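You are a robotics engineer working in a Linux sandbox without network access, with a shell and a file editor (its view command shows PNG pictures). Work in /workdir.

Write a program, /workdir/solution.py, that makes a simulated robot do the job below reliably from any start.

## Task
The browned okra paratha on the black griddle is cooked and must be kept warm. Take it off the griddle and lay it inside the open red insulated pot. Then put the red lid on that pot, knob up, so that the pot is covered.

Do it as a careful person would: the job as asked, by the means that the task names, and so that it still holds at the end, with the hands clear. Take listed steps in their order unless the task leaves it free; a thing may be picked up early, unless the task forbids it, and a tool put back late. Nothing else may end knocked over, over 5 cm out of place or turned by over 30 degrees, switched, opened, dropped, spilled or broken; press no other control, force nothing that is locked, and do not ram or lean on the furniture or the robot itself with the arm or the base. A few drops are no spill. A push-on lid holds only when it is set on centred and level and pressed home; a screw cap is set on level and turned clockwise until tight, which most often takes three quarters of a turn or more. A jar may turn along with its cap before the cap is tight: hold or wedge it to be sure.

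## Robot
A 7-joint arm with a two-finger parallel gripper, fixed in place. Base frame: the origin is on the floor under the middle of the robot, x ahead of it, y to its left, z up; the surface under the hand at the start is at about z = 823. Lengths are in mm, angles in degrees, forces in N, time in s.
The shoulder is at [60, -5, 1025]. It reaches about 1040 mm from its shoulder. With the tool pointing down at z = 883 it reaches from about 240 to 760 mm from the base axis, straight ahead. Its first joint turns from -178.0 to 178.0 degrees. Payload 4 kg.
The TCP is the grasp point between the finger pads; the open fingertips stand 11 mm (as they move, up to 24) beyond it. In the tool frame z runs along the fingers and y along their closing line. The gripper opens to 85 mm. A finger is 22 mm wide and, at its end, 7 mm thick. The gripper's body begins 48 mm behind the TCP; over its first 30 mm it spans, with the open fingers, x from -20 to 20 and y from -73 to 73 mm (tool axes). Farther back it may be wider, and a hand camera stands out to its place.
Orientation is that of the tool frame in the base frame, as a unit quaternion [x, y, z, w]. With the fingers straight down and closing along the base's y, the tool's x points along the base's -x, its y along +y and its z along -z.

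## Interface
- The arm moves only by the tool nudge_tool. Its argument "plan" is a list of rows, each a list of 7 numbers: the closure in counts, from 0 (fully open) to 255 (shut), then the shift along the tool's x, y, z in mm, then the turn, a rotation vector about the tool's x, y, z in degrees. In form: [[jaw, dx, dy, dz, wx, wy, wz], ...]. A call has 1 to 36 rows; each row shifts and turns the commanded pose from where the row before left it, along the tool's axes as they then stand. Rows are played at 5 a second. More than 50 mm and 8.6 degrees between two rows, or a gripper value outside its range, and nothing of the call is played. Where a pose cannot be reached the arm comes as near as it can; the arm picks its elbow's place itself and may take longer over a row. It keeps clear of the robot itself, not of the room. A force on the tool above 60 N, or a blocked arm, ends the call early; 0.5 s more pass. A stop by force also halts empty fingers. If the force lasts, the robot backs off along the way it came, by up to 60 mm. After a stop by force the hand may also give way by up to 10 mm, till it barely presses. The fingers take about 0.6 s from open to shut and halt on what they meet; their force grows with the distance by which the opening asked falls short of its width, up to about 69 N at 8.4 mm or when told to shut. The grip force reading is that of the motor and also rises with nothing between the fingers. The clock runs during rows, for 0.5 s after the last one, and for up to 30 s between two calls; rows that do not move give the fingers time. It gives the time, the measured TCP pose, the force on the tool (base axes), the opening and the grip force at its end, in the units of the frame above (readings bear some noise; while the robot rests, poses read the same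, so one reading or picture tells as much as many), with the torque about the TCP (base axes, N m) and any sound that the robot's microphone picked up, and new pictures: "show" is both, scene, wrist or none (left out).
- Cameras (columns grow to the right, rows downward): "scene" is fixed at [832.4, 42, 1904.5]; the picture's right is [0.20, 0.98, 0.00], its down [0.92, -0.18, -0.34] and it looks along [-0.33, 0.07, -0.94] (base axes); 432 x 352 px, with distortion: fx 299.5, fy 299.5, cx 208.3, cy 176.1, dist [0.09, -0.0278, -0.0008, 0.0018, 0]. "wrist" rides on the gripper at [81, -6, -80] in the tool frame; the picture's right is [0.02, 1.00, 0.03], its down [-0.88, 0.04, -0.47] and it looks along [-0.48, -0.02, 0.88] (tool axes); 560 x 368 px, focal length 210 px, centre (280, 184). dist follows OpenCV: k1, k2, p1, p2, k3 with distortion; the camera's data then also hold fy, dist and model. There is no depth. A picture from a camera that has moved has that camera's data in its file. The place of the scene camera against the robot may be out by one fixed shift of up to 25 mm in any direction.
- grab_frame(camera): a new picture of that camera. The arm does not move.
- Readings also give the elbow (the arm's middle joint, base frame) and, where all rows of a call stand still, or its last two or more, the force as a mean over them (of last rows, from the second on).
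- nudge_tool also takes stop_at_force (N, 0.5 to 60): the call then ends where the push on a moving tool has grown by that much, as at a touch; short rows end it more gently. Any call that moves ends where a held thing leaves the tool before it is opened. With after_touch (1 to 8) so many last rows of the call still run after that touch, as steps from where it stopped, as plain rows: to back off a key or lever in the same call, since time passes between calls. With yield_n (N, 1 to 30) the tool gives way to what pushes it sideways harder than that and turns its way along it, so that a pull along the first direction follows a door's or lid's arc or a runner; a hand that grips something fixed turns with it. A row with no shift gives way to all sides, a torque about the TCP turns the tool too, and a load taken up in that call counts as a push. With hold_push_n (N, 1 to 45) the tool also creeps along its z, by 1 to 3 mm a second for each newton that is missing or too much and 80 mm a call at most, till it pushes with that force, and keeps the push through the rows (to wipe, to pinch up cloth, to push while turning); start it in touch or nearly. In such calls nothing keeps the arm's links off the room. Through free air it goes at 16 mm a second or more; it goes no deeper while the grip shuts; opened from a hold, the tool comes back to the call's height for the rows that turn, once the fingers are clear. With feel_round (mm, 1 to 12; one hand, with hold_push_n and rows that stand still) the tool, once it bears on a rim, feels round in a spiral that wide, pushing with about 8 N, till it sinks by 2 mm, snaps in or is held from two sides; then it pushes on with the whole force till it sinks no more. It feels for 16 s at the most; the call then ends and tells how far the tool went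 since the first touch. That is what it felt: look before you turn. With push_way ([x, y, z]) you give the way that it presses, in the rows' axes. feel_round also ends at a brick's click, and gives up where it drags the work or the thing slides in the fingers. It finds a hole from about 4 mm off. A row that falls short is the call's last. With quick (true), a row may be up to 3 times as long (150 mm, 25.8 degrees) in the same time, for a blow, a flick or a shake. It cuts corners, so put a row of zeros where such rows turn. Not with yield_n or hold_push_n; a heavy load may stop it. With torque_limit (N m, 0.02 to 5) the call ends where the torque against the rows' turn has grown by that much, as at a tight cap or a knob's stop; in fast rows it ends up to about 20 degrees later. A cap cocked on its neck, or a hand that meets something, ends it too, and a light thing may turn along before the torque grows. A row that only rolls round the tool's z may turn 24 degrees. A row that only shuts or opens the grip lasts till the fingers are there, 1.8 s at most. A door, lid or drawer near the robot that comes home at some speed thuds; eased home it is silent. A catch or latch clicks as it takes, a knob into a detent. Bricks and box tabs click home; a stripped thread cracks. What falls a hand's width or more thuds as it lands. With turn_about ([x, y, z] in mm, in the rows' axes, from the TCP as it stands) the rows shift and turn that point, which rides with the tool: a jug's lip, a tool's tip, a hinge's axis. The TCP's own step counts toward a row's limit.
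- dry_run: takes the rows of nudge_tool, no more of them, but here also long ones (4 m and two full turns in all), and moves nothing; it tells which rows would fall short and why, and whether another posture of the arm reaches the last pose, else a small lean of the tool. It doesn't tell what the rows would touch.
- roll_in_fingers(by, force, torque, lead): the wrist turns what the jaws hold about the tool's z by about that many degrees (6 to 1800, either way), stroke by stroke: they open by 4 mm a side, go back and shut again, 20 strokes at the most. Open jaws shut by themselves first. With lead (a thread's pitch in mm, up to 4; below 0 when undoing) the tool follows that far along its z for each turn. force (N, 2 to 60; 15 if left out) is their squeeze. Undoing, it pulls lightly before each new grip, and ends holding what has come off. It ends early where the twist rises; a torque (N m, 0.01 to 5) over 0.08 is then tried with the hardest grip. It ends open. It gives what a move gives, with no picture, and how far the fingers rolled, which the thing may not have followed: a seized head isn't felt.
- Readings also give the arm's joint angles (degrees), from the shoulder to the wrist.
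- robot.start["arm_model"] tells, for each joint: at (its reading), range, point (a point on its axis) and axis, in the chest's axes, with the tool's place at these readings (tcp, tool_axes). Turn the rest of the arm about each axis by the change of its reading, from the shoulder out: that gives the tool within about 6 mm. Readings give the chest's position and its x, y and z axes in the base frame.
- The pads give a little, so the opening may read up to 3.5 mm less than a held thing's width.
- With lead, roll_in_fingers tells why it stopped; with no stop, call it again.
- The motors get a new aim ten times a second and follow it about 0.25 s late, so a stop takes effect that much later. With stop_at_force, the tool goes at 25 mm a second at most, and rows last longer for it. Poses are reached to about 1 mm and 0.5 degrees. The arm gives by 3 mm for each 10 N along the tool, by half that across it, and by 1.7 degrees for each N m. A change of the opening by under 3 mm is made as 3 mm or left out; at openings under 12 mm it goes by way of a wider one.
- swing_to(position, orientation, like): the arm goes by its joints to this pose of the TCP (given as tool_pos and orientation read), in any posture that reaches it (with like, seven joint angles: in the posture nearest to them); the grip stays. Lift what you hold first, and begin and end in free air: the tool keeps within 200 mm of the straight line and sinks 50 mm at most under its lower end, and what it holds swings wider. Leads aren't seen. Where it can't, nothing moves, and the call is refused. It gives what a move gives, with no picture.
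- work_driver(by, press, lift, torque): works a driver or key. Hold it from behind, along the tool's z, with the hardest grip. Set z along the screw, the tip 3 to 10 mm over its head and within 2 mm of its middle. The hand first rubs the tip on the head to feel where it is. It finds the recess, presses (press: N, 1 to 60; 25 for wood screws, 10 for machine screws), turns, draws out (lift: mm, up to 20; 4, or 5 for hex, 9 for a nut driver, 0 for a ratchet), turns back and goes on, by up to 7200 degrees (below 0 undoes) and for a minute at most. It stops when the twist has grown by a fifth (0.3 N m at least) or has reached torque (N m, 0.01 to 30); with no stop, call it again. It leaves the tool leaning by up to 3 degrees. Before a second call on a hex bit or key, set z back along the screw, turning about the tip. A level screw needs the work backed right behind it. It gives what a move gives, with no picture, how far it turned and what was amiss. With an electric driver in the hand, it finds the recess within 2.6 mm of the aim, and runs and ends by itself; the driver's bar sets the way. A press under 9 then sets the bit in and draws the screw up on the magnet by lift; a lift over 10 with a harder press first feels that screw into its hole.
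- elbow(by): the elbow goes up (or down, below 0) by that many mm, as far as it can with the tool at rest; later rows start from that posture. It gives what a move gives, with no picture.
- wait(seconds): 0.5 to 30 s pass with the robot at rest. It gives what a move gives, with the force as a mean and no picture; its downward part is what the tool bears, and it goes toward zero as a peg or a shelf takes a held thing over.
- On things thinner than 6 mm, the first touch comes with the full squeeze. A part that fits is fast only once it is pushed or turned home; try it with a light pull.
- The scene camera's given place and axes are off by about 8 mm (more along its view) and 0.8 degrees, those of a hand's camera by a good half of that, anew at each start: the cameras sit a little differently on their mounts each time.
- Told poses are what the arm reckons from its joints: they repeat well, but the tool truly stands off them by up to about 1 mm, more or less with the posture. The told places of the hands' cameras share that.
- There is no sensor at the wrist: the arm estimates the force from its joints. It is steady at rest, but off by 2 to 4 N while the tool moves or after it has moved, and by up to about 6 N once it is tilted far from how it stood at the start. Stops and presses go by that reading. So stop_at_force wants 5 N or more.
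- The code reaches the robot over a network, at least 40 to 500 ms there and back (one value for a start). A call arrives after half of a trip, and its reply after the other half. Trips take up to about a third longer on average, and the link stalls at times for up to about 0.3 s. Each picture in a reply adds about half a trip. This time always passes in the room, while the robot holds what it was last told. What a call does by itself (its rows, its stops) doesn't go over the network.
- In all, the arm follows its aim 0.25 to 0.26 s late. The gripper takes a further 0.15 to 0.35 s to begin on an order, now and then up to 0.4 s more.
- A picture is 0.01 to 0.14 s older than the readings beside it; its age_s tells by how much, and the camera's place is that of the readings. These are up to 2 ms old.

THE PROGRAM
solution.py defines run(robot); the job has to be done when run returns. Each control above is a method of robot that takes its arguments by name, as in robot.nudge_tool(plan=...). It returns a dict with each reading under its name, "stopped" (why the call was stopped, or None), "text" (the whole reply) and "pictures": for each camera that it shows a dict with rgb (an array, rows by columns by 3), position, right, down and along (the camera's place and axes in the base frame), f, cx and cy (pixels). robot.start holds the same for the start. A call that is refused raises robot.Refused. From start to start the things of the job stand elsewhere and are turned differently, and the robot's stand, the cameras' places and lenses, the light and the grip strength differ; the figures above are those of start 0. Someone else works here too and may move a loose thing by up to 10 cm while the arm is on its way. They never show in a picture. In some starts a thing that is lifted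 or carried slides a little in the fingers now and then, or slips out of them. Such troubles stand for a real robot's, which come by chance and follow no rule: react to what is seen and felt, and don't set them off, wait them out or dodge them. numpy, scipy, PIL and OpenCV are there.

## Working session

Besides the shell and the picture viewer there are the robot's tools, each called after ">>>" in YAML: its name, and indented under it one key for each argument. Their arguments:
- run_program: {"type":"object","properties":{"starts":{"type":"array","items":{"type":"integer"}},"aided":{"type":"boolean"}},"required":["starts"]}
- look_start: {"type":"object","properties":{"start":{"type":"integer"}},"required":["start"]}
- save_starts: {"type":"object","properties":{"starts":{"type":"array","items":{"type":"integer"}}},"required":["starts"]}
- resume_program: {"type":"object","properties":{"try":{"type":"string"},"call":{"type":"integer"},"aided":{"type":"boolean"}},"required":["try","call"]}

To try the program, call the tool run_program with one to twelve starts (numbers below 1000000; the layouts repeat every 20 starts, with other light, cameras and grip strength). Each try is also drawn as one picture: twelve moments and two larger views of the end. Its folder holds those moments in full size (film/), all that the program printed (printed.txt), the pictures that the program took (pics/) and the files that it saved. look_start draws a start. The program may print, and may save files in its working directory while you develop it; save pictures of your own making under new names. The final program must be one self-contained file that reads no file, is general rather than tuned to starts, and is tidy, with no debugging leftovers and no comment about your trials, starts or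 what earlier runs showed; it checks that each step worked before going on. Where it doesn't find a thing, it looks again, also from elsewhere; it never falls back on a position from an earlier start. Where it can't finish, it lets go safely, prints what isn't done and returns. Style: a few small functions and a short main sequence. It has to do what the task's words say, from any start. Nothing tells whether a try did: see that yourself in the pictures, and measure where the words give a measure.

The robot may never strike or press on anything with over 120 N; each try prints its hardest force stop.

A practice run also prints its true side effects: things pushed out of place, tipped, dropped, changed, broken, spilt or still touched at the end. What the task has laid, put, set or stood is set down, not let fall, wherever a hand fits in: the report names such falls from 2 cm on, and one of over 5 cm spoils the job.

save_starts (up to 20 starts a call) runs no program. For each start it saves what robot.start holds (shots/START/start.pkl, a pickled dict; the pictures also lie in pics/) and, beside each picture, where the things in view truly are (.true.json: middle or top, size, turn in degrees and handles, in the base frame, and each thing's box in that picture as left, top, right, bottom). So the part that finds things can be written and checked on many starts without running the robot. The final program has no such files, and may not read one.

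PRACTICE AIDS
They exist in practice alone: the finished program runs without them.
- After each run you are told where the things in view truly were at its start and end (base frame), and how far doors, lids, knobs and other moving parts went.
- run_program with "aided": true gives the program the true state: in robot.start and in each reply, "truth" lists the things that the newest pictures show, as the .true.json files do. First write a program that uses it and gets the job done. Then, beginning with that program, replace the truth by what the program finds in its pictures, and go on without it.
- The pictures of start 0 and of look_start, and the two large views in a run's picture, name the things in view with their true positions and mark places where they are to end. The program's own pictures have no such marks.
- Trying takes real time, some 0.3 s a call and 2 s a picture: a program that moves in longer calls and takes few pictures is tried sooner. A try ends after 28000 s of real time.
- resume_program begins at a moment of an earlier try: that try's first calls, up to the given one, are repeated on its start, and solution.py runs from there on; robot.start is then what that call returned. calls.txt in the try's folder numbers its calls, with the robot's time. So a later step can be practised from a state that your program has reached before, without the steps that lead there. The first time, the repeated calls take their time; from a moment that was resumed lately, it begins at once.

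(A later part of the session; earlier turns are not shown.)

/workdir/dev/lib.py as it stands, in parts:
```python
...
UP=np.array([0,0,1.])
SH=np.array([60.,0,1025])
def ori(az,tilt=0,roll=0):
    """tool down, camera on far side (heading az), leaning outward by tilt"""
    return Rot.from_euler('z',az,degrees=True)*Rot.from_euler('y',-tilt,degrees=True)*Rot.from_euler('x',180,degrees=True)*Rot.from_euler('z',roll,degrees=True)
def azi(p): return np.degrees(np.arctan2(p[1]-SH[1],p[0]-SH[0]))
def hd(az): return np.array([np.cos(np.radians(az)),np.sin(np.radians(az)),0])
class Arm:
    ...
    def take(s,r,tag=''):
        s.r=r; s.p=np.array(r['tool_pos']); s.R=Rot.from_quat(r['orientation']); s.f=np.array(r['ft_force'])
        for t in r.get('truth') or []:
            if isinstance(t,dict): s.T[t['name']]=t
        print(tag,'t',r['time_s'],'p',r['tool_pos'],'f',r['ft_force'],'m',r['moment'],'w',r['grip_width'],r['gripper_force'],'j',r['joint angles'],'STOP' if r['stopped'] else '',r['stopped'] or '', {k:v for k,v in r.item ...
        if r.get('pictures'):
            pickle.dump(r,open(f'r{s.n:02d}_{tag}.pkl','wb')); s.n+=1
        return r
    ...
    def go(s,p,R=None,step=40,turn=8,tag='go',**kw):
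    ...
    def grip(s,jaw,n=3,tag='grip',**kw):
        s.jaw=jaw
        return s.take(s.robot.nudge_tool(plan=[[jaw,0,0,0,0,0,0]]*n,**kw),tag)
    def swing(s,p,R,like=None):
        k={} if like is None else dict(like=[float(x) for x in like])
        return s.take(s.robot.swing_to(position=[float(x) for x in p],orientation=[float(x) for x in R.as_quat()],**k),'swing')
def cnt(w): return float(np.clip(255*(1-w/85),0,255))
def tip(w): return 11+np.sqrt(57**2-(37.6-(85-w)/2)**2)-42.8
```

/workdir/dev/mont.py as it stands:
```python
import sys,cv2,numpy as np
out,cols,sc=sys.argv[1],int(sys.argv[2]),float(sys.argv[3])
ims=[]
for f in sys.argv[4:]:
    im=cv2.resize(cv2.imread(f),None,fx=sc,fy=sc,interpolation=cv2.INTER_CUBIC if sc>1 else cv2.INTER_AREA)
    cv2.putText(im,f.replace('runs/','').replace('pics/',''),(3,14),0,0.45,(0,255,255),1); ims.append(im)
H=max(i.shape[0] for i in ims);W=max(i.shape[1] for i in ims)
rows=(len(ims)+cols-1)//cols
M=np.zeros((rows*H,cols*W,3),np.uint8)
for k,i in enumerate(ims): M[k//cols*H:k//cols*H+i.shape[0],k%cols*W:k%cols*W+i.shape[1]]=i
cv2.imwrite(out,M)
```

```bash
cd /workdir; cat > dev/e8.py <<'EOF'
def run(robot):
    a=Arm(robot,cnt(55))
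    az=11.4; u=hd(az); R=ori(az,28)
    d=R.inv().apply([0,0,-1.2])
    a.jaw=cnt(3)
    a.take(robot.nudge_tool(plan=[[cnt(55),*d,0,0,0],[a.jaw,0,0,0,0,0,0],[a.jaw,0,0,0,0,0,0]],show='wrist'),'close')
    print(a.T['okra paratha'])
    a.go(a.p+UP*60+u*15,ori(az,35),step=10,show='wrist',tag='lift')
    print(a.T['okra paratha'])
    a.go(a.p+UP*165-u*20,ori(az,45),step=20,show='wrist',tag='lift')
    print(a.T['okra paratha'])
    pot=np.array([334,68,831.]); az=azi(pot); u=hd(az)
    def at(s,h,t,**k):
        R=ori(az,t); a.go(pot+u*s+UP*h-R.apply([0,0,24]),R,**k)
        if 'show' in k: print(a.T['okra paratha'])
    at(170,300,25,step=25,show='wrist')
    at(60,270,10,step=25,show='wrist')
    at(60,190,25,step=15,show='wrist',tag='a')
    at(40,150,25,step=10,show='wrist',tag='b')
    at(10,100,20,step=10,show='wrist',tag='c')
    at(-25,55,8,step=10,show='wrist',tag='d')
    at(-52,15,0,step=10,show='wrist',tag='e')
    a.grip(cnt(35),1,tag='open')
    at(0,200,0,step=30,show='wrist',tag='up')
EOF
cat dev/lib.py dev/e8.py > solution.py
```

```text
(no output)
```

>>> resume_program:
  try: "runs/004_start0"
  call: 5
  aided: true

```text
start 0: the program ran to its end; ended at 48 s after 12 calls; force stops 0; side effects: paratha is still touched; picture: runs/011_start0/film.png
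truly, at the start (base frame, mm): okra paratha middle [911.0, 172.0, 955.0]; casserole top [334.0, 68.0, 831.0], turned 9.0 degrees; casserole lid middle [314.0, 431.0, 841.0], turned -72.0 degrees; insulated bread casserole middle [334.0, 68.0, 858.0], turned 9.0 degrees; steel flour plate middle [631.0, -64.0, 843.0], turned -86.0 degrees; wooden rolling pin middle [740.0, -141.0, 843.0], turned -123.0 degrees; teaspoon middle [621.0, -407.0, 830.0], turned 3.0 degrees
truly, at the end (base frame, mm): okra paratha middle [329.0, 55.0, 944.0]; casserole top [334.0, 68.0, 831.0], turned 9.0 degrees; casserole lid middle [314.0, 431.0, 841.0], turned -72.0 degrees; insulated bread casserole middle [334.0, 68.0, 858.0], turned 9.0 degrees; steel turner middle [491.0, 351.0, 831.0], turned -88.0 degrees; steel flour plate middle [631.0, -64.0, 843.0], turned -86.0 degrees; right burner knob middle [741.0, 151.0, 897.0], turned to 0.0 degrees (shut 0.0, open 170.0)
truly, parts that move: right burner knob turns from 0 (shut) to 170 (open) degrees: 0 at the start, 0 to 0 on the way, 0 at the end; left burner knob turns from 0 (shut) to 170 (open) degrees: 0 at the start, 0 to 0 on the way, 0 at the end
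 [-0.7, -0.3, -1.3] m [0.08, 0.01, 0.06] w 2.3 0.3 j [11.4, -3.9, -1.8, 96.5, -0.4, 77.6, 0.8]   
    err [-0.3 -0.8  0.5] 0.18
{'name': 'okra paratha', 'centre': [367.0, 82.0, 1019.0], 'corners': [[388.0, 49.0, 1102.0], [348.0, 137.0, 950.0], [316.0, 107.0, 1032.0], [339.0, 21.0, 1003.0]], 'top_z': 1120.0}
a t 35.6 p [382.6, 80.1, 1042.8] f [0.6, 0.8, -0.4] m [-0.1, 0.2, 0.06] w 2.3 0.1 j [10.8, -12.4, -2.0, 123.2, -1.4, 44.6, 2.2]   
    err [0.2 0.1 0. ] 0.54
{'name': 'okra paratha', 'centre': [392.0, 90.0, 936.0], 'corners': [[425.0, 86.0, 869.0], [390.0, 151.0, 870.0], [335.0, 111.0, 947.0], [371.0, 31.0, 905.0]], 'top_z': 1032.0}
b t 37.5 p [363.7, 75.5, 1002.7] f [-0.4, -0.6, -1.4] m [0.07, 0.1, 0.11] w 2.3 0.6 j [10.7, -12.8, -2.0, 131.8, -1.8, 35.9, 2.1]   
    err [ 0.7  0.3 -0.1] 0.29
{'name': 'okra paratha', 'centre': [378.0, 85.0, 906.0], 'corners': [[422.0, 90.0, 853.0], [389.0, 151.0, 853.0], [321.0, 104.0, 906.0], [350.0, 34.0, 871.0]], 'top_z': 992.0}
c t 39.7 p [335.7, 68.9, 952.8] f [-0.5, 0.6, -0.3] m [0.09, 0.01, 0.22] w 2.3 0.6 j [10.5, -9.4, -2.6, 138.2, -1.4, 30.8, 1.7]   
    err [-0.   0.5 -0.8] 0.45
{'name': 'okra paratha', 'centre': [355.0, 74.0, 870.0], 'corners': [[416.0, 58.0, 845.0], [396.0, 140.0, 833.0], [283.0, 99.0, 861.0], [340.0, 6.0, 861.0]], 'top_z': 946.0}
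d t 41.9 p [306.1, 60.8, 910.3] f [0.4, 1.0, -0.4] m [-0.06, 0.13, 0.13] w 2.3 0.4 j [10.3, -0.4, -3.0, 137.1, -0.3, 35.7, 0.7]   
    err [-0.4 -0.4  0.5] 0.26
{'name': 'okra paratha', 'centre': [339.0, 70.0, 849.0], 'corners': [[404.0, 37.0, 840.0], [403.0, 137.0, 833.0], [277.0, 124.0, 833.0], [276.0, 35.0, 904.0]], 'top_z': 908.0}
e t 43.9 p [284.1, 55.0, 869.5] f [-0.2, -1.7, 0.3] m [0.25, -0.06, 0.15] w 2.3 0.1 j [10.8, 8.1, -3.2, 138.5, 1.1, 33.5, -0.8]   
    err [ 0.6 -0.5 -0.5] 0.32
{'name': 'okra paratha', 'centre': [330.0, 72.0, 837.0], 'corners': [[419.0, 120.0, 833.0], [278.0, 143.0, 834.0], [248.0, 33.0, 865.0], [347.0, -6.0, 839.0]], 'top_z': 871.0}
open t 45.4 p [284.3, 55.1, 869.5] f [0.0, -1.5, 0.1] m [0.28, -0.01, 0.14] w 35.1 0.0 j [10.7, 8.1, -3.2, 138.6, 1.0, 33.5, -0.7]   {'mean force': [0.01, -1.54, 0.17]}
up t 47.6 p [333.0, 68.8, 1055.5] f [1.6, -0.3, -0.9] m [0.0, 0.16, -0.03] w 35.1 0.1 j [10.5, -3.2, -3.2, 107.9, -0.1, 75.0, 0.4]   
    err [-1.   0.8  0.5] 0.4
{'name': 'okra paratha', 'centre': [327.0, 46.0, 944.0], 'corners': [[349.0, 15.0, 894.0], [316.0, 99.0, 858.0], [293.0, 92.0, 890.0], [320.0, -16.0, 944.0]], 'top_z': 1051.0}
```

```bash
cd /workdir; d=$(ls -d runs/* | tail -1); grep -v err $d/printed.txt | sed 's/ m \[[^]]*\]//; s/ j \[[^]]*\]//' | head -12; python dev/mont.py pics/a.png 4 0.85 $(ls $d/pics/*wrist.png | tail -n 11)
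```

```text
start t 18.7 p [848.8, 159.4, 976.3] f [0.1, 1.8, 0.1] w 55.1 0.3   {'mean force': [0.04, 1.87, 0.02]}
close t 22.1 p [849.8, 158.2, 980.3] f [-0.8, 1.0, 4.4] w 2.9 1.7   {'mean force': [-0.16, 1.57, 3.87]}
{'name': 'okra paratha', 'centre': [911.0, 171.0, 956.0], 'corners': [[1001.0, 222.0, 957.0], [862.0, 250.0, 957.0], [827.0, 122.0, 960.0], [954.0, 89.0, 956.0]], 'top_z': 965.0}
lift t 24.7 p [863.4, 162.0, 1034.7] f [0.0, 0.3, -1.6] w 2.0 0.0   
{'name': 'okra paratha', 'centre': [914.0, 174.0, 971.0], 'corners': [[998.0, 225.0, 959.0], [861.0, 244.0, 961.0], [847.0, 127.0, 1018.0], [968.0, 105.0, 956.0]], 'top_z': 1022.0}
lift t 27.4 p [843.8, 157.7, 1198.7] f [0.8, 2.1, -2.7] w 2.3 1.8   
{'name': 'okra paratha', 'centre': [858.0, 168.0, 1093.0], 'corners': [[883.0, 225.0, 1017.0], [820.0, 215.0, 1098.0], [813.0, 121.0, 1069.0], [853.0, 126.0, 1172.0]], 'top_z': 1184.0}
go t 31.4 p [488.5, 108.0, 1153.1] f [-0.8, 1.4, -3.3] w 2.3 0.2   
{'name': 'okra paratha', 'centre': [482.0, 114.0, 1045.0], 'corners': [[494.0, 76.0, 1127.0], [468.0, 172.0, 977.0], [429.0, 142.0, 1055.0], [454.0, 56.0, 1024.0]], 'top_z': 1142.0}
go t 33.4 p [387.9, 80.6, 1125.1] f [-0.7, -0.3, -1.3] w 2.3 0.3   
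{'name': 'okra paratha', 'centre': [367.0, 82.0, 1019.0], 'corners': [[388.0, 49.0, 1102.0], [348.0, 137.0, 950.0], [316.0, 107.0, 1032.0], [339.0, 21.0, 1003.0]], 'top_z': 1120.0}
a t 35.6 p [382.6, 80.1, 1042.8] f [0.6, 0.8, -0.4] w 2.3 0.1   
```

View /workdir/pics/a.png

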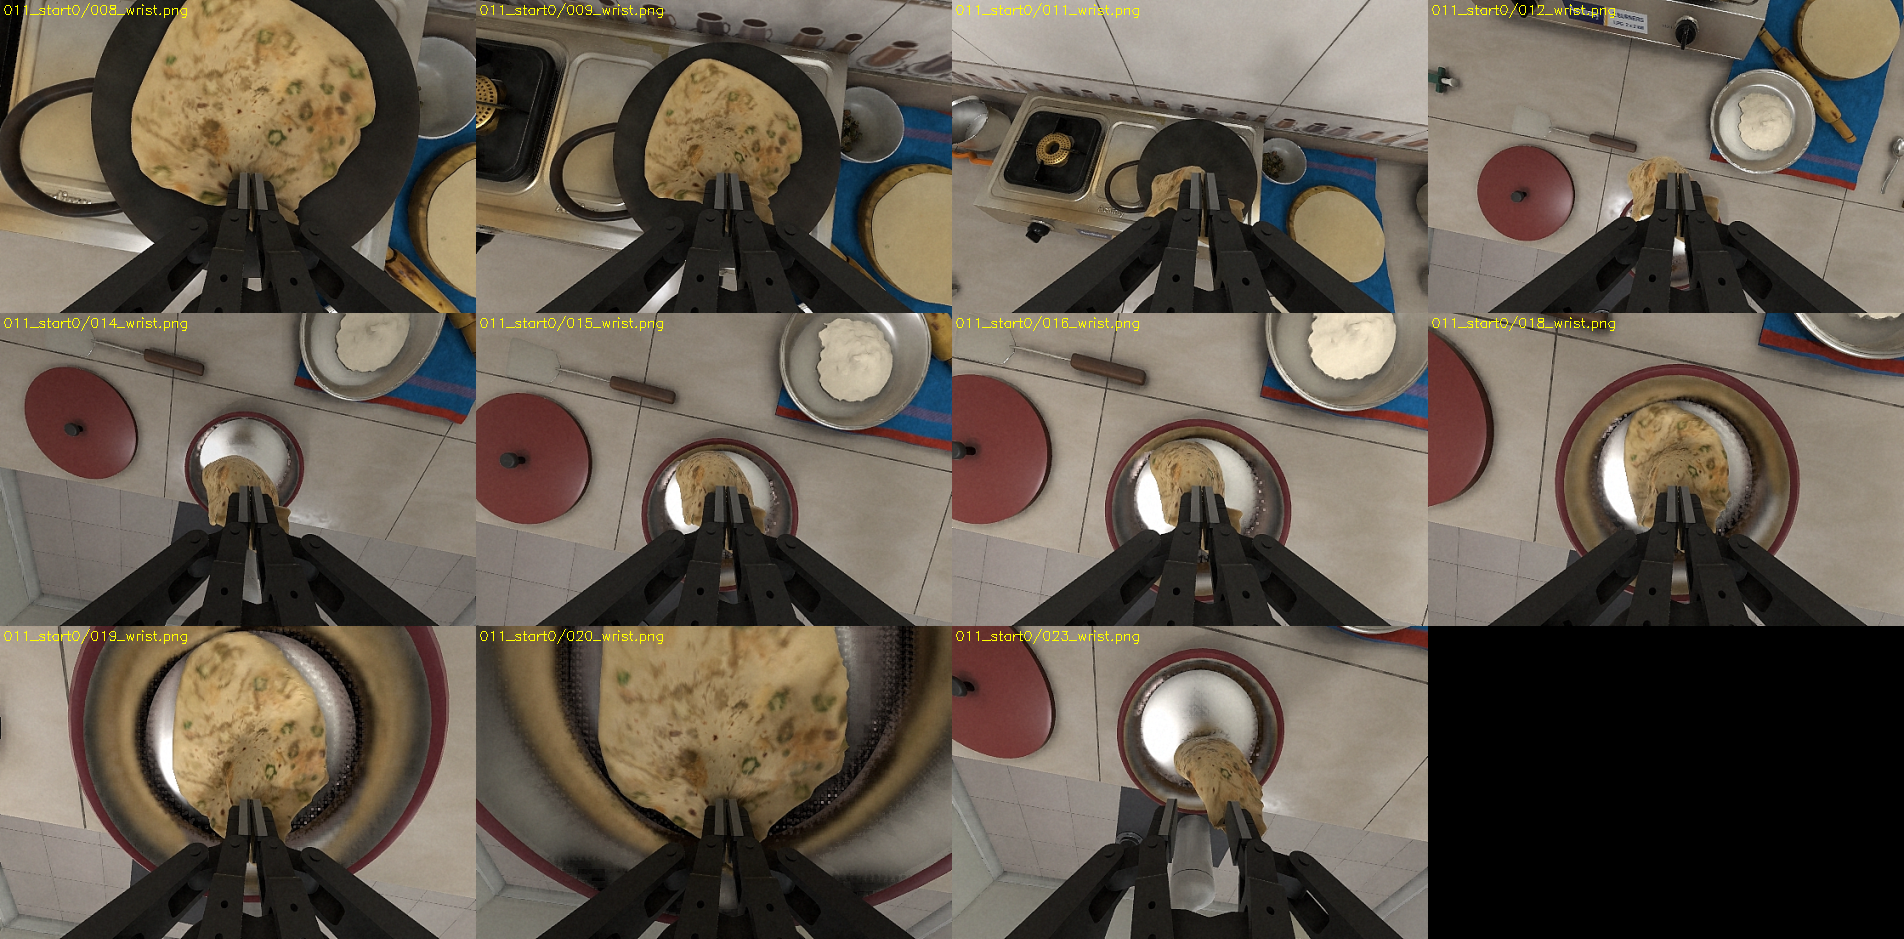

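```bash
cd /workdir; ls runs; python -c "
import cv2,numpy as np
fs=['runs/005_start0/pics/008_wrist.png','runs/005_start0/pics/010_wrist.png','runs/006_start0/pics/022_wrist.png','runs/011_start0/pics/008_wrist.png','runs/011_start0/pics/009_wrist.png','runs/011_start0/pics/023_wrist.png']
ims=[cv2.resize((255*(cv2.imread(f)[140:340,190:410]/255.)**0.65).astype(np.uint8),None,fx=2.6,fy=2.6,interpolation=cv2.INTER_CUBIC) for f in fs]
cv2.imwrite('pics/a.png',np.vstack([np.hstack(ims[:3]),np.hstack(ims[3:])]))"
```

```text
002_start1
003_start0
004_start0
005_start0
006_start0
007_start0
008_start0
010_start0
011_start0
```

View /workdir/pics/a.png

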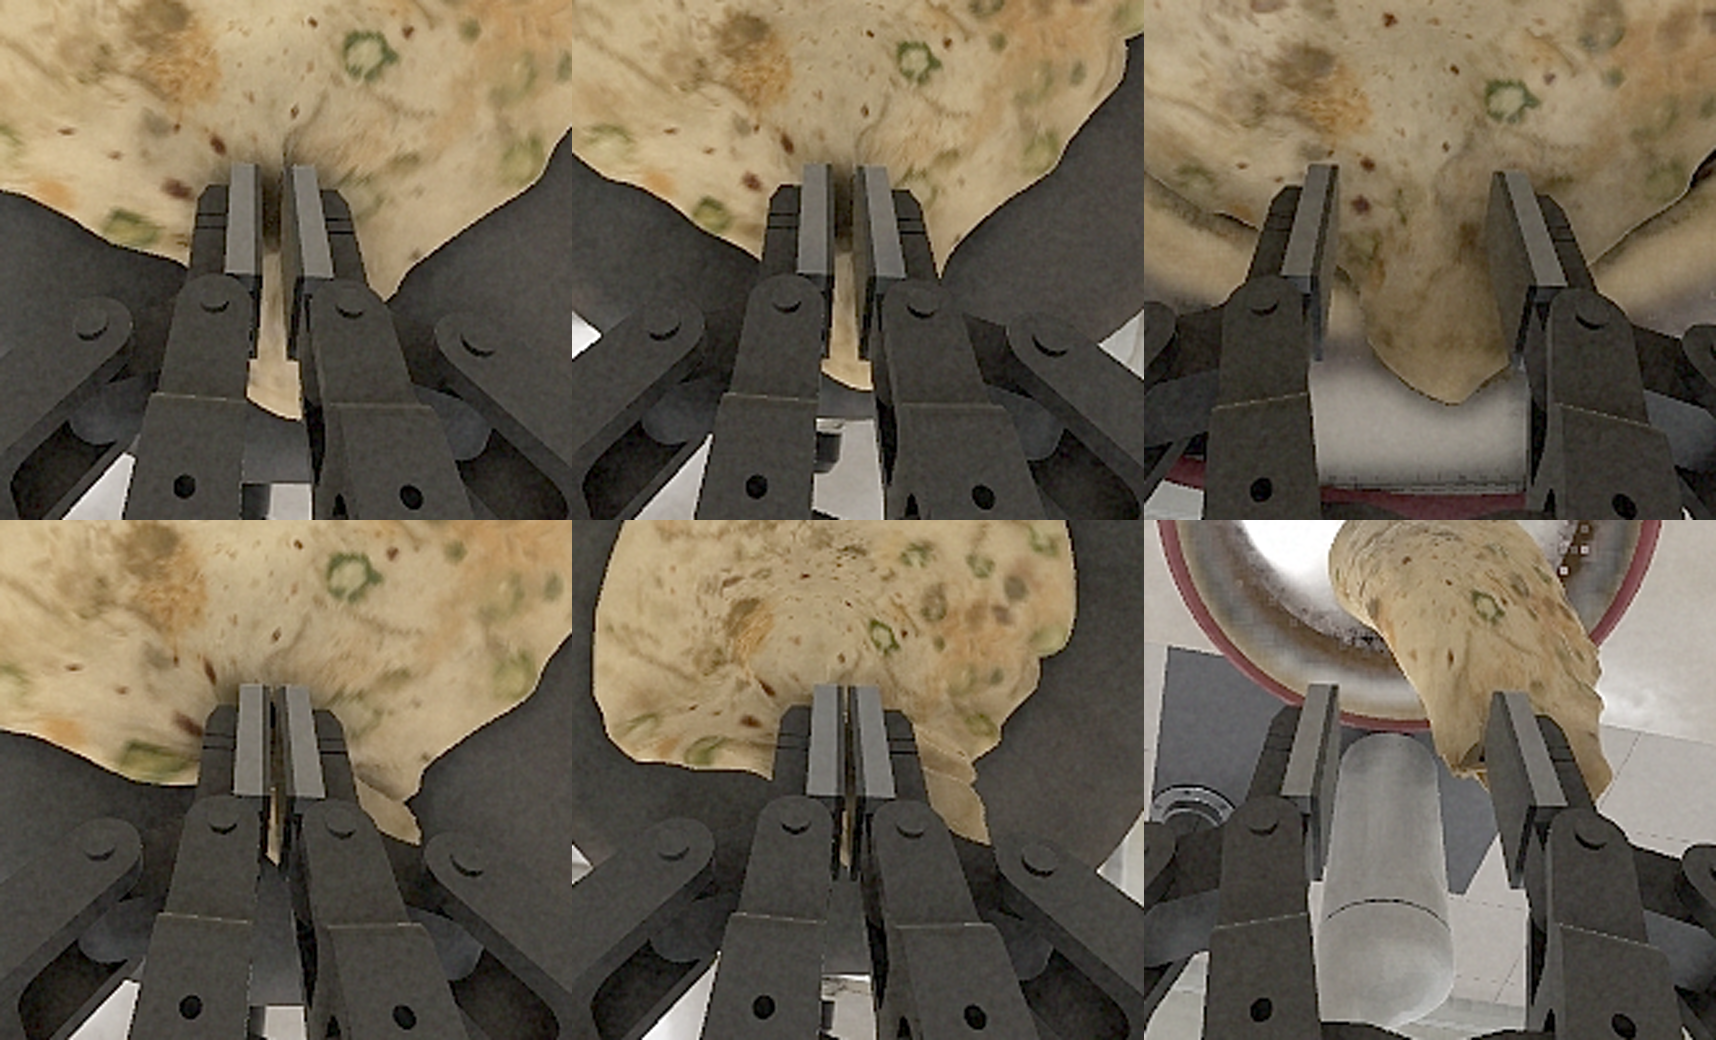

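```bash
cd /workdir; cat > dev/e9.py <<'EOF'
def run(robot):
    a=Arm(robot)
    P=np.array(a.T['okra paratha']['centre'])
    V={148:(55,5.5,1,0,55),-154:(55,5.5,10,0,55),-50:(55,3,10,0,55),-147:(70,6,12,1.0,45)}[int(P[1])]
    w0,w1,n,extra,back=V; print('variant',V)
    def st(): t=a.T['okra paratha']; print('   P',t['centre'],t['top_z'])
    az=azi(P); u=hd(az)
    a.swing(SH+u*400+UP*150,ori(az,20),like=[az,10,0,80,0,70,0])
    R=ori(az,28); z=R.apply([0,0,1])
    G=P-u*back
    a.jaw=cnt(w0)
    a.go(G+UP*70-z*tip(w0),ori(az,33))
    a.go(G+UP*14-z*tip(w0),R,tag='above')
    a.go(G-UP*10-z*tip(w0),R,step=1.5,stop_at_force=6,tag='touch')
    g=a.p.copy()
    ws=np.linspace(w0,w1,n+1)
    rows=[[cnt(w0),*R.inv().apply([0,0,-extra]),0,0,0]] if extra else []
    for i in range(n):
        rows.append([cnt(ws[i+1]),0.4*(-1)**i*(n>1),0,-max(0,tip(max(ws[i+1],55))-tip(ws[i])),0,0,0])
    a.jaw=cnt(w1)
    a.take(robot.nudge_tool(plan=rows+[[a.jaw,0,0,0,0,0,0]]*2,show='wrist'),'close');st()
    a.go(g+UP*60+u*15,ori(az,35),step=12,show='wrist',tag='lift');st()
    a.go(g+UP*215,ori(az,45),step=25,tag='lift');st()
    a.go(g+UP*215-u*100,ori(az,35),step=50,tag='jerk',show='wrist');st()
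    a.go(g+UP*215+u*30,ori(az,50),step=50,tag='jerk');st()
    a.go(g+UP*150+u*70,ori(az,50),step=30,tag='down');st()
    a.go(g+UP*15,ori(az,30),step=25,tag='down');st()
    a.grip(cnt(40),1,tag='open',show='wrist');st()
    a.go(g+UP*70,ori(az,35),step=20,tag='up',show='wrist');st()
EOF
cat dev/lib.py dev/e9.py > solution.py
```

```text
(no output)
```

>>> run_program:
  starts: [1,2,3,4]
  aided: true

```text
start 1: the program ran to its end; ended at 31 s after 13 calls; force stops 0; side effects: none; picture: runs/012_start1/film.png
truly, at the start (base frame, mm): okra paratha middle [916.0, 148.0, 951.0]; casserole top [301.0, -13.0, 826.0], turned -91.0 degrees; casserole lid middle [334.0, 386.0, 837.0], turned 82.0 degrees; insulated bread casserole middle [301.0, -13.0, 854.0], turned -91.0 degrees; steel flour plate middle [617.0, -63.0, 839.0], turned -91.0 degrees; steel turner middle [518.0, 319.0, 826.0], turned -87.0 degrees
truly, at the end (base frame, mm): okra paratha middle [919.0, 155.0, 959.0]; casserole top [301.0, -13.0, 826.0], turned -91.0 degrees; casserole lid middle [334.0, 386.0, 837.0], turned 82.0 degrees; insulated bread casserole middle [301.0, -13.0, 854.0], turned -91.0 degrees; iron griddle pan middle [917.0, 172.0, 955.0], turned -91.0 degrees; right burner knob middle [745.0, 142.0, 893.0], turned to 0.0 degrees (shut 0.0, open 170.0); gas stove middle [908.0, 312.0, 873.0], turned -91.0 degrees; fried okra slice middle [979.0, -56.0, 839.0], turned 91.0 degrees; fried okra slice middle [965.0, -65.0, 834.0], turned 54.0 degrees; fried okra slice middle [1006.0, -57.0, 840.0], turned -170.0 degrees; white bowl middle [1000.0, -64.0, 845.0], turned -91.0 degrees; fried okra slice middle [995.0, -73.0, 837.0], turned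 169.0 degrees; fried okra slice middle [1029.0, -62.0, 831.0], turned -98.0 degrees; brass burner head middle [929.0, 473.0, 926.0], turned -91.0 degrees; pan support middle [928.0, 476.0, 931.0], turned -91.0 degrees; steel flour plate middle [617.0, -63.0, 839.0], turned -91.0 degrees
truly, parts that move: right burner knob turns from 0 (shut) to 170 (open) degrees: 0 at the start, 0 to 0 on the way, 0 at the end; left burner knob turns from 0 (shut) to 170 (open) degrees: 0 at the start, 0 to 0 on the way, 0 at the end
7, 4.4, 39.8, -4.0, 57.5, 1.6]   
    err [0.5 0.7 1.7] 0.37
above t 11.5 p [851.9, 137.4, 983.3] f [-0.4, 1.2, -1.2] m [-0.15, -0.17, -0.09] w 55.2 0.1 j [10.8, 54.6, 4.0, 37.7, -4.4, 59.5, 1.8]   
    err [-0.4  0.4  0.2] 0.37
touch t 14.2 p [851.9, 137.1, 971.8] f [0.2, -0.1, 3.2] m [0.0, 0.18, 0.03] w 55.2 0.1 j [10.8, 55.3, 4.0, 38.1, -4.4, 59.0, 1.8] STOP stopped in row 11: the force on the tool changed by as much as was asked; the commanded pose now lies on the row's line, as far along as the tool got {'stopped in row 11': "the force on the tool changed by as much as was asked; the commanded pose now lies on the row's line, as far along as the tool got"}
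    err [-0.4  0.1 12.7] 0.44
close t 17.0 p [852.3, 136.7, 975.3] f [0.2, 0.7, 3.5] m [-0.22, -0.03, -0.08] w 4.3 2.3 j [11.0, 55.1, 4.2, 37.9, -4.2, 59.2, 1.5]   {'mean force': [0.18, 0.24, 3.36]}
   P [916.0, 148.0, 951.0] 961.0
lift t 18.6 p [866.4, 140.3, 1028.3] f [0.1, 1.1, -1.3] m [-0.21, -0.24, -0.23] w 4.0 2.1 j [10.8, 51.0, 3.8, 40.1, -4.2, 54.1, 2.1]   
    err [-0.3  0.6 -3.5] 0.3
   P [919.0, 149.0, 964.0] 1014.0
lift t 20.7 p [851.4, 136.8, 1186.0] f [0.5, 0.9, -1.0] m [-0.25, -0.1, -0.23] w 4.0 1.7 j [10.9, 41.0, 3.8, 37.3, -3.7, 56.8, 1.9]   
    err [-0.5 -0.3 -0.8] 0.39
   P [870.0, 143.0, 1074.0] 1173.0
jerk t 21.8 p [753.3, 119.6, 1186.1] f [0.4, 1.1, -2.0] m [-0.19, -0.23, -0.15] w 4.0 1.7 j [11.4, 30.5, 3.8, 50.0, -2.7, 64.1, 1.2]   
    err [-0.1 -0.5 -0.7] 0.51
   P [771.0, 125.0, 1068.0] 1173.0
jerk t 23.1 p [881.5, 142.9, 1187.6] f [0.0, 0.4, -1.0] m [-0.21, -0.16, -0.29] w 4.0 1.8 j [10.9, 43.1, 3.6, 36.8, -3.7, 50.3, 1.3]   
    err [0.  0.7 0.8] 0.26
   P [883.0, 148.0, 1075.0] 1176.0
down t 24.4 p [921.0, 148.6, 1121.7] f [0.1, 1.6, -0.7] m [-0.24, -0.1, -0.27] w 4.0 1.7 j [10.6, 50.2, 3.4, 35.0, -3.9, 44.9, 1.4]   
    err [ 0.1 -0.4 -0.1] 0.17
   P [943.0, 154.0, 1018.0] 1110.0
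down t 27.1 p [852.7, 136.7, 985.7] f [-0.3, -0.2, 0.9] m [-0.12, -0.19, -0.05] w 4.0 1.0 j [10.7, 52.8, 3.1, 41.8, -3.3, 55.2, 1.9]   
    err [ 0.8 -0.4 -1.1] 0.46
   P [913.0, 155.0, 960.0] 984.0
open t 29.3 p [852.9, 136.9, 986.4] f [0.4, 0.2, 0.0] m [-0.22, -0.11, -0.1] w 40.0 0.1 j [10.7, 52.8, 3.1, 41.7, -3.3, 55.3, 1.9]   {'mean force': [-0.27, -0.06, 0.63]}
   P [918.0, 156.0, 959.0] 982.0
up t 30.5 p [851.6, 137.2, 1041.2] f [0.5, 0.5, -0.8] m [-0.09, -0.17, -0.15] w 40.0 0.0 j [10.8, 47.9, 3.1, 44.1, -3.3, 53.3, 1.4]   
    err [-0.3  0.1 -0.6] 0.39
   P [919.0, 155.0, 959.0] 982.0

start 2: the program ran to its end; ended at 53 s after 13 calls; force stops 0; side effects: none; picture: runs/012_start2/film.png
truly, at the start (base frame, mm): okra paratha middle [883.0, -154.0, 951.0]; casserole top [297.0, -327.0, 826.0], turned -117.0 degrees; casserole lid middle [304.0, 161.0, 837.0], turned -75.0 degrees; insulated bread casserole middle [297.0, -327.0, 854.0], turned -117.0 degrees
truly, at the end (base frame, mm): okra paratha middle [802.0, -136.0, 948.0]; casserole top [297.0, -327.0, 826.0], turned -117.0 degrees; casserole lid middle [304.0, 161.0, 837.0], turned -75.0 degrees; insulated bread casserole middle [297.0, -327.0, 854.0], turned -117.0 degrees; iron griddle pan middle [884.0, -130.0, 955.0], turned -90.0 degrees; right burner knob middle [713.0, -162.0, 893.0], turned to 0.0 degrees (shut 0.0, open 170.0); gas stove middle [873.0, 10.0, 873.0], turned -90.0 degrees; fried okra slice middle [948.0, -358.0, 839.0], turned 91.0 degrees; fried okra slice middle [935.0, -367.0, 834.0], turned 55.0 degrees; fried okra slice middle [975.0, -358.0, 840.0], turned -171.0 degrees; white bowl middle [969.0, -366.0, 845.0], turned -90.0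 degrees; fried okra slice middle [964.0, -374.0, 837.0], turned 170.0 degrees; brass burner head middle [892.0, 171.0, 926.0], turned -90.0 degrees; pan support middle [891.0, 174.0, 931.0], turned -90.0 degrees; fried okra slice middle [999.0, -362.0, 831.0], turned -98.0 degrees; left burner knob middle [712.0, 166.0, 893.0], turned to 0.0 degrees (shut 0.0, open 170.0)
truly, parts that move: right burner knob turns from 0 (shut) to 170 (open) degrees: 0 at the start, 0 to 0 on the way, 0 at the end; left burner knob turns from 0 (shut) to 170 (open) degrees: 0 at the start, 0 to 0 on the way, 0 at the end
.4  0.4] 0.49
touch t 12.9 p [819.9, -142.2, 972.8] f [0.2, 0.0, 3.2] m [0.01, 0.06, -0.01] w 55.1 1.0 j [-12.3, 49.1, -4.0, 51.2, 3.7, 51.6, -1.8] STOP stopped in row 12: the force on the tool changed by as much as was asked; the commanded pose now lies on the row's line, as far along as the tool got {'stopped in row 12': "the force on the tool changed by as much as was asked; the commanded pose now lies on the row's line, as far along as the tool got"}
    err [ 0.4 -0.1 13.7] 0.41
close t 40.8 p [819.5, -142.9, 975.5] f [0.2, -0.1, 4.6] m [-0.11, 0.04, 0.02] w 5.2 0.9 j [-12.3, 49.1, -3.9, 50.6, 3.8, 52.3, -1.5]   {'mean force': [0.23, -0.29, 4.61]}
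   P [883.0, -154.0, 951.0] 964.0
lift t 42.5 p [834.5, -144.6, 1028.8] f [-0.5, 0.6, -1.2] m [-0.2, 0.0, -0.21] w 5.2 1.1 j [-12.1, 45.6, -3.7, 51.2, 3.7, 48.7, -2.2]   
    err [-0.1  0.4 -4. ] 0.44
   P [887.0, -155.0, 964.0] 1017.0
lift t 44.6 p [819.6, -142.5, 1188.0] f [-1.3, 0.0, 0.0] m [0.02, 0.04, -0.14] w 4.9 0.0 j [-12.5, 35.2, -4.0, 47.9, 3.3, 51.9, -1.3] STOP stopped in row 7: the held thing left the tool; the commanded pose is now the measured one {'stopped in row 7': 'the held thing left the tool; the commanded pose is now the measured one'}
    err [-0.3 -0.3  0.2] 0.17
   P [802.0, -136.0, 948.0] 962.0
jerk t 45.8 p [721.8, -123.9, 1187.7] f [-0.2, -0.6, 0.2] m [0.07, 0.0, 0.21] w 4.9 0.0 j [-13.3, 25.9, -4.5, 57.4, 2.4, 61.6, -1.1]   
    err [ 0.2 -0.1 -0.1] 0.22
   P [802.0, -136.0, 948.0] 962.0
jerk t 47.0 p [849.0, -147.2, 1188.1] f [-1.7, 0.3, -0.6] m [0.02, 0.0, -0.04] w 4.9 0.0 j [-12.0, 37.2, -3.3, 47.7, 3.2, 45.5, -1.2]   
    err [-0.4  0.5  0.3] 0.49
   P [802.0, -136.0, 948.0] 962.0
down t 48.4 p [889.7, -155.7, 1122.8] f [-0.1, 0.3, -0.4] m [0.02, 0.1, -0.05] w 4.9 0.1 j [-11.8, 44.1, -2.8, 47.0, 3.1, 38.8, -1.7]   
    err [ 1.  -0.6  0. ] 0.3
   P [802.0, -136.0, 948.0] 962.0
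down t 50.5 p [819.7, -141.9, 987.3] f [0.1, 0.0, -0.2] m [-0.1, 0.03, -0.06] w 4.9 0.0 j [-11.5, 47.0, -2.4, 53.6, 2.9, 49.1, -1.7]   
    err [-0.2  0.3 -0.5] 0.42
   P [802.0, -136.0, 948.0] 962.0
open t 51.7 p [819.5, -142.1, 987.4] f [-0.3, 0.5, -0.3] m [-0.17, -0.09, -0.15] w 40.0 0.0 j [-11.8, 47.1, -2.7, 53.4, 2.7, 49.4, -1.5]   {'mean force': [-0.31, 0.5, -0.4]}
   P [802.0, -136.0, 948.0] 962.0
up t 53.0 p [819.7, -141.8, 1042.9] f [-0.7, -0.3, -0.9] m [-0.12, -0.15, 0.06] w 40.0 0.0 j [-11.9, 42.4, -2.8, 54.8, 2.8, 47.9, -1.1]   
    err [-0.2  0.4  0.1] 0.39
   P [802.0, -136.0, 948.0] 962.0

start 3: the program ran to its end; ended at 33 s after 13 calls; force stops 0; side effects: none; picture: runs/012_start3/film.png
truly, at the start (base frame, mm): okra paratha middle [917.0, -50.0, 958.0]; casserole top [330.0, -80.0, 833.0], turned -63.0 degrees; casserole lid middle [273.0, 324.0, 844.0], turned -172.0 degrees; insulated bread casserole middle [330.0, -80.0, 861.0], turned -63.0 degrees; lighter plunger middle [532.0, 440.0, 836.0], slid to -0.0 (shut 0.0, open 14.0)
truly, at the end (base frame, mm): okra paratha middle [916.0, -40.0, 961.0]; casserole lid middle [273.0, 324.0, 844.0], turned -172.0 degrees; insulated bread casserole middle [330.0, -80.0, 861.0], turned -63.0 degrees; iron griddle pan middle [915.0, -26.0, 962.0], turned -85.0 degrees; right burner knob middle [747.0, -72.0, 900.0], turned to 0.0 degrees (shut 0.0, open 170.0); gas stove middle [893.0, 113.0, 880.0], turned -85.0 degrees; fried okra slice middle [997.0, -247.0, 846.0], turned 97.0 degrees; fried okra slice middle [984.0, -258.0, 841.0], turned 59.0 degrees; fried okra slice middle [1033.0, -220.0, 842.0], turned 65.0 degrees; fried okra slice middle [1025.0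, -246.0, 847.0], turned -165.0 degrees; white bowl middle [1019.0, -254.0, 852.0], turned -85.0 degrees; fried okra slice middle [1014.0, -262.0, 845.0], turned 174.0 degrees; brass burner head middle [899.0, 275.0, 934.0], turned -85.0 degrees; fried okra slice middle [1007.0, -267.0, 836.0], turned 171.0 degrees; pan support middle [898.0, 278.0, 939.0], turned -85.0 degrees; fried okra slice middle [1048.0, -248.0, 839.0], turned -93.0 degrees
truly, parts that move: lighter plunger slides from 0 (shut) to 14 (open) mm: -0 at the start, -0 to -0 on the way, -0 at the end; right burner knob turns from 0 (shut) to 170 (open) degrees: 0 at the start, 0 to 0 on the way, 0 at the end; left burner knob turns from 0 (shut) to 170 (open) degrees: 0 at the start, 0 to 0 on the way, 0 at the end
7, 4.3, 56.6, -1.6]   
    err [0.1 0.3 0.1] 0.15
above t 11.6 p [853.4, -46.2, 992.0] f [-0.1, -0.1, 0.2] m [0.08, 0.18, -0.06] w 55.1 0.1 j [-4.9, 52.8, -4.4, 40.1, 4.2, 59.0, -1.5]   
    err [0.9 0.  1.9] 0.16
touch t 15.0 p [852.7, -46.1, 978.7] f [0.1, -0.5, 2.3] m [0.06, 0.08, -0.01] w 55.1 0.2 j [-4.9, 52.9, -4.4, 42.2, 4.2, 56.8, -1.6] STOP stopped in row 14: the force on the tool changed by as much as was asked; the commanded pose now lies on the row's line, as far along as the tool got {'stopped in row 14': "the force on the tool changed by as much as was asked; the commanded pose now lies on the row's line, as far along as the tool got"}
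    err [ 0.2  0.1 12.6] 0.16
close t 21.0 p [852.8, -46.2, 982.4] f [0.3, -0.7, 4.1] m [0.2, 0.03, -0.06] w 3.6 3.6 j [-4.8, 52.9, -4.3, 41.7, 4.2, 57.4, -2.0]   {'mean force': [0.0, -0.34, 3.96]}
   P [916.0, -49.0, 958.0] 968.0
lift t 22.6 p [867.1, -46.8, 1034.4] f [-1.4, 0.1, -2.2] m [0.01, -0.23, -0.07] w 4.0 4.5 j [-4.9, 49.4, -4.3, 42.6, 4.3, 53.5, -1.6]   
    err [-0.6  0.2 -4.3] 0.48
   P [920.0, -49.0, 971.0] 1021.0
lift t 24.6 p [852.2, -46.4, 1193.0] f [-0.5, 0.0, -2.4] m [0.15, -0.15, -0.02] w 3.6 2.7 j [-5.3, 39.4, -4.7, 39.3, 3.7, 56.3, -1.2]   
    err [-0.5 -0.3 -0.7] 0.27
   P [880.0, -48.0, 1085.0] 1182.0
jerk t 25.7 p [752.7, -40.3, 1193.6] f [-0.6, -1.0, -0.5] m [0.19, 0.12, -0.01] w 3.6 1.9 j [-5.8, 29.2, -4.9, 51.3, 3.4, 64.0, -1.4]   
    err [-0.2 -0.  -0.1] 0.68
   P [780.0, -45.0, 1081.0] 1181.0
jerk t 27.1 p [883.1, -47.9, 1192.4] f [-1.8, 1.1, -0.5] m [-0.02, 0.01, -0.19] w 3.6 2.9 j [-4.5, 41.9, -3.7, 38.1, 3.9, 50.8, -1.7]   
    err [ 0.5 -0.1 -1.3] 0.7
   P [900.0, -53.0, 1082.0] 1182.0
down t 28.3 p [922.7, -50.6, 1132.1] f [-1.4, 0.4, -0.4] m [0.02, 0.04, -0.13] w 3.6 2.2 j [-4.7, 48.0, -3.8, 37.9, 3.7, 43.6, -1.1]   
    err [ 0.1 -0.4  3.4] 0.65
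   P [951.0, -52.0, 1032.0] 1122.0
down t 30.2 p [852.3, -45.6, 991.2] f [-0.3, 0.0, -0.3] m [0.09, -0.05, -0.17] w 3.3 2.4 j [-4.6, 51.2, -3.4, 44.1, 3.3, 55.1, -1.6]   
    err [-0.4  0.5 -2.5] 0.42
   P [917.0, -41.0, 962.0] 977.0
open t 31.6 p [852.1, -45.3, 991.1] f [-0.4, -1.0, -0.1] m [0.2, 0.02, 0.06] w 40.3 0.0 j [-4.6, 51.2, -3.4, 44.1, 3.3, 55.1, -1.6]   {'mean force': [-0.45, -0.88, -0.19]}
   P [916.0, -40.0, 961.0] 976.0
up t 32.8 p [852.6, -46.0, 1049.1] f [-0.7, -0.4, -1.2] m [0.19, -0.11, -0.02] w 40.3 0.0 j [-4.6, 46.1, -3.3, 46.5, 3.4, 52.5, -1.6]   
    err [-0.1  0.1  0.4] 0.22
   P [916.0, -40.0, 961.0] 975.0

start 4: the program ran to its end; ended at 34 s after 13 calls; force stops 0; side effects: none; picture: runs/012_start4/film.png
truly, at the start (base frame, mm): okra paratha middle [888.0, -147.0, 957.0]; casserole top [333.0, -289.0, 833.0], turned -14.0 degrees; casserole lid middle [313.0, 112.0, 843.0], turned -95.0 degrees; insulated bread casserole middle [333.0, -289.0, 860.0], turned -14.0 degrees; steel turner middle [489.0, 29.0, 833.0], turned -86.0 degrees; steel flour plate middle [592.0, -363.0, 845.0], turned -90.0 degrees
truly, at the end (base frame, mm): okra paratha middle [810.0, -111.0, 961.0]; casserole lid middle [313.0, 112.0, 843.0], turned -95.0 degrees; insulated bread casserole middle [333.0, -289.0, 860.0], turned -14.0 degrees; iron griddle pan middle [888.0, -123.0, 961.0], turned -90.0 degrees; right burner knob middle [717.0, -157.0, 899.0], turned to 0.0 degrees (shut 0.0, open 170.0); gas stove middle [876.0, 16.0, 879.0], turned -90.0 degrees; fried okra slice middle [954.0, -350.0, 845.0], turned 92.0 degrees; fried okra slice middle [940.0, -360.0, 840.0], turned 55.0 degrees; fried okra slice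 middle [981.0, -351.0, 847.0], turned -172.0 degrees; white bowl middle [975.0, -358.0, 851.0], turned -90.0 degrees; fried okra slice middle [968.0, -360.0, 839.0], turned 147.0 degrees; fried okra slice middle [970.0, -366.0, 844.0], turned 170.0 degrees; brass burner head middle [894.0, 178.0, 933.0], turned -90.0 degrees; fried okra slice middle [1004.0, -355.0, 838.0], turned -97.0 degrees; pan support middle [893.0, 181.0, 938.0], turned -90.0 degrees; fried okra slice middle [967.0, -381.0, 838.0], turned -175.0 degrees
truly, parts that move: right burner knob turns from 0 (shut) to 170 (open) degrees: 0 at the start, 0 to 0 on the way, 0 at the end; left burner knob turns from 0 (shut) to 170 (open) degrees: 0 at the start, 0 to 0 on the way, 0 at the end
] 0.37
touch t 15.9 p [835.6, -138.1, 974.8] f [0.1, -0.8, 1.2] m [0.0, 0.01, 0.12] w 70.4 0.7 j [-12.1, 51.8, -5.3, 45.4, 5.3, 54.8, -2.1] STOP stopped in row 13: the force on the tool changed by as much as was asked; the commanded pose now lies on the row's line, as far along as the tool got {'stopped in row 13': "the force on the tool changed by as much as was asked; the commanded pose now lies on the row's line, as far along as the tool got"}
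    err [-0.4 -0.3 13.1] 0.29
close t 22.0 p [833.4, -139.6, 981.5] f [-0.5, -2.0, 6.0] m [0.0, -0.01, 0.07] w 5.3 1.3 j [-11.9, 51.5, -5.0, 44.6, 5.4, 56.1, -2.4]   {'mean force': [-0.4, -2.2, 5.89]}
   P [887.0, -148.0, 958.0] 974.0
lift t 23.7 p [850.5, -139.0, 1030.3] f [-1.1, -0.6, -0.6] m [0.01, -0.13, 0.01] w 5.3 0.7 j [-12.1, 48.4, -5.4, 45.5, 5.1, 51.8, -2.1]   
    err [ 0.1  1.7 -4.5] 0.51
   P [893.0, -147.0, 971.0] 1020.0
lift t 25.8 p [835.2, -137.6, 1188.6] f [0.2, -1.2, -0.6] m [0.05, -0.1, 0.01] w 5.3 0.1 j [-12.3, 38.0, -5.5, 43.1, 4.7, 53.9, -1.6] STOP stopped in row 7: the held thing left the tool; the commanded pose is now the measured one {'stopped in row 7': 'the held thing left the tool; the commanded pose is now the measured one'}
    err [-0.4  0.5 -1.2] 0.32
   P [818.0, -120.0, 966.0] 994.0
jerk t 26.8 p [736.2, -121.7, 1190.3] f [-1.4, -2.6, -0.3] m [0.29, 0.04, 0.19] w 5.3 0.1 j [-13.3, 28.2, -5.9, 53.3, 3.9, 63.4, -1.7]   
    err [-0.9 -1.1  0.5] 0.19
   P [819.0, -120.0, 965.0] 991.0
jerk t 28.1 p [866.6, -142.0, 1189.2] f [-1.3, -1.8, -2.1] m [0.04, -0.38, 0.15] w 5.3 0.1 j [-11.9, 40.4, -4.8, 41.6, 4.4, 48.3, -1.7]   
    err [ 1.5  1.3 -0.6] 0.4
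   P [819.0, -119.0, 964.0] 989.0
down t 29.3 p [903.5, -151.2, 1126.8] f [-2.1, -2.3, -2.1] m [0.13, -0.47, 0.31] w 5.3 0.1 j [-11.5, 46.7, -4.0, 41.4, 4.6, 41.9, -2.3]   
    err [-1.  -0.9  2. ] 0.39
   P [819.0, -119.0, 964.0] 989.0
down t 31.4 p [835.3, -138.3, 988.0] f [-0.3, -1.6, -1.0] m [0.16, -0.15, 0.18] w 5.3 0.1 j [-11.9, 49.9, -4.2, 47.6, 3.8, 52.6, -1.5]   
    err [-0.3 -0.2 -1.8] 0.2
   P [813.0, -120.0, 962.0] 982.0
open t 32.6 p [835.4, -138.0, 987.9] f [-1.3, -2.3, -1.3] m [0.21, -0.21, 0.28] w 40.0 0.1 j [-11.6, 50.0, -3.9, 47.3, 4.0, 52.9, -1.7]   {'mean force': [-1.12, -2.25, -1.39]}
   P [810.0, -110.0, 961.0] 982.0
up t 33.9 p [835.1, -138.1, 1044.4] f [-1.3, -2.1, -2.5] m [0.2, -0.22, 0.07] w 40.0 0.0 j [-11.8, 45.0, -4.0, 49.6, 4.0, 50.6, -1.7]   
    err [-0.5  0.  -0.4] 0.21
   P [810.0, -111.0, 961.0] 983.0
```

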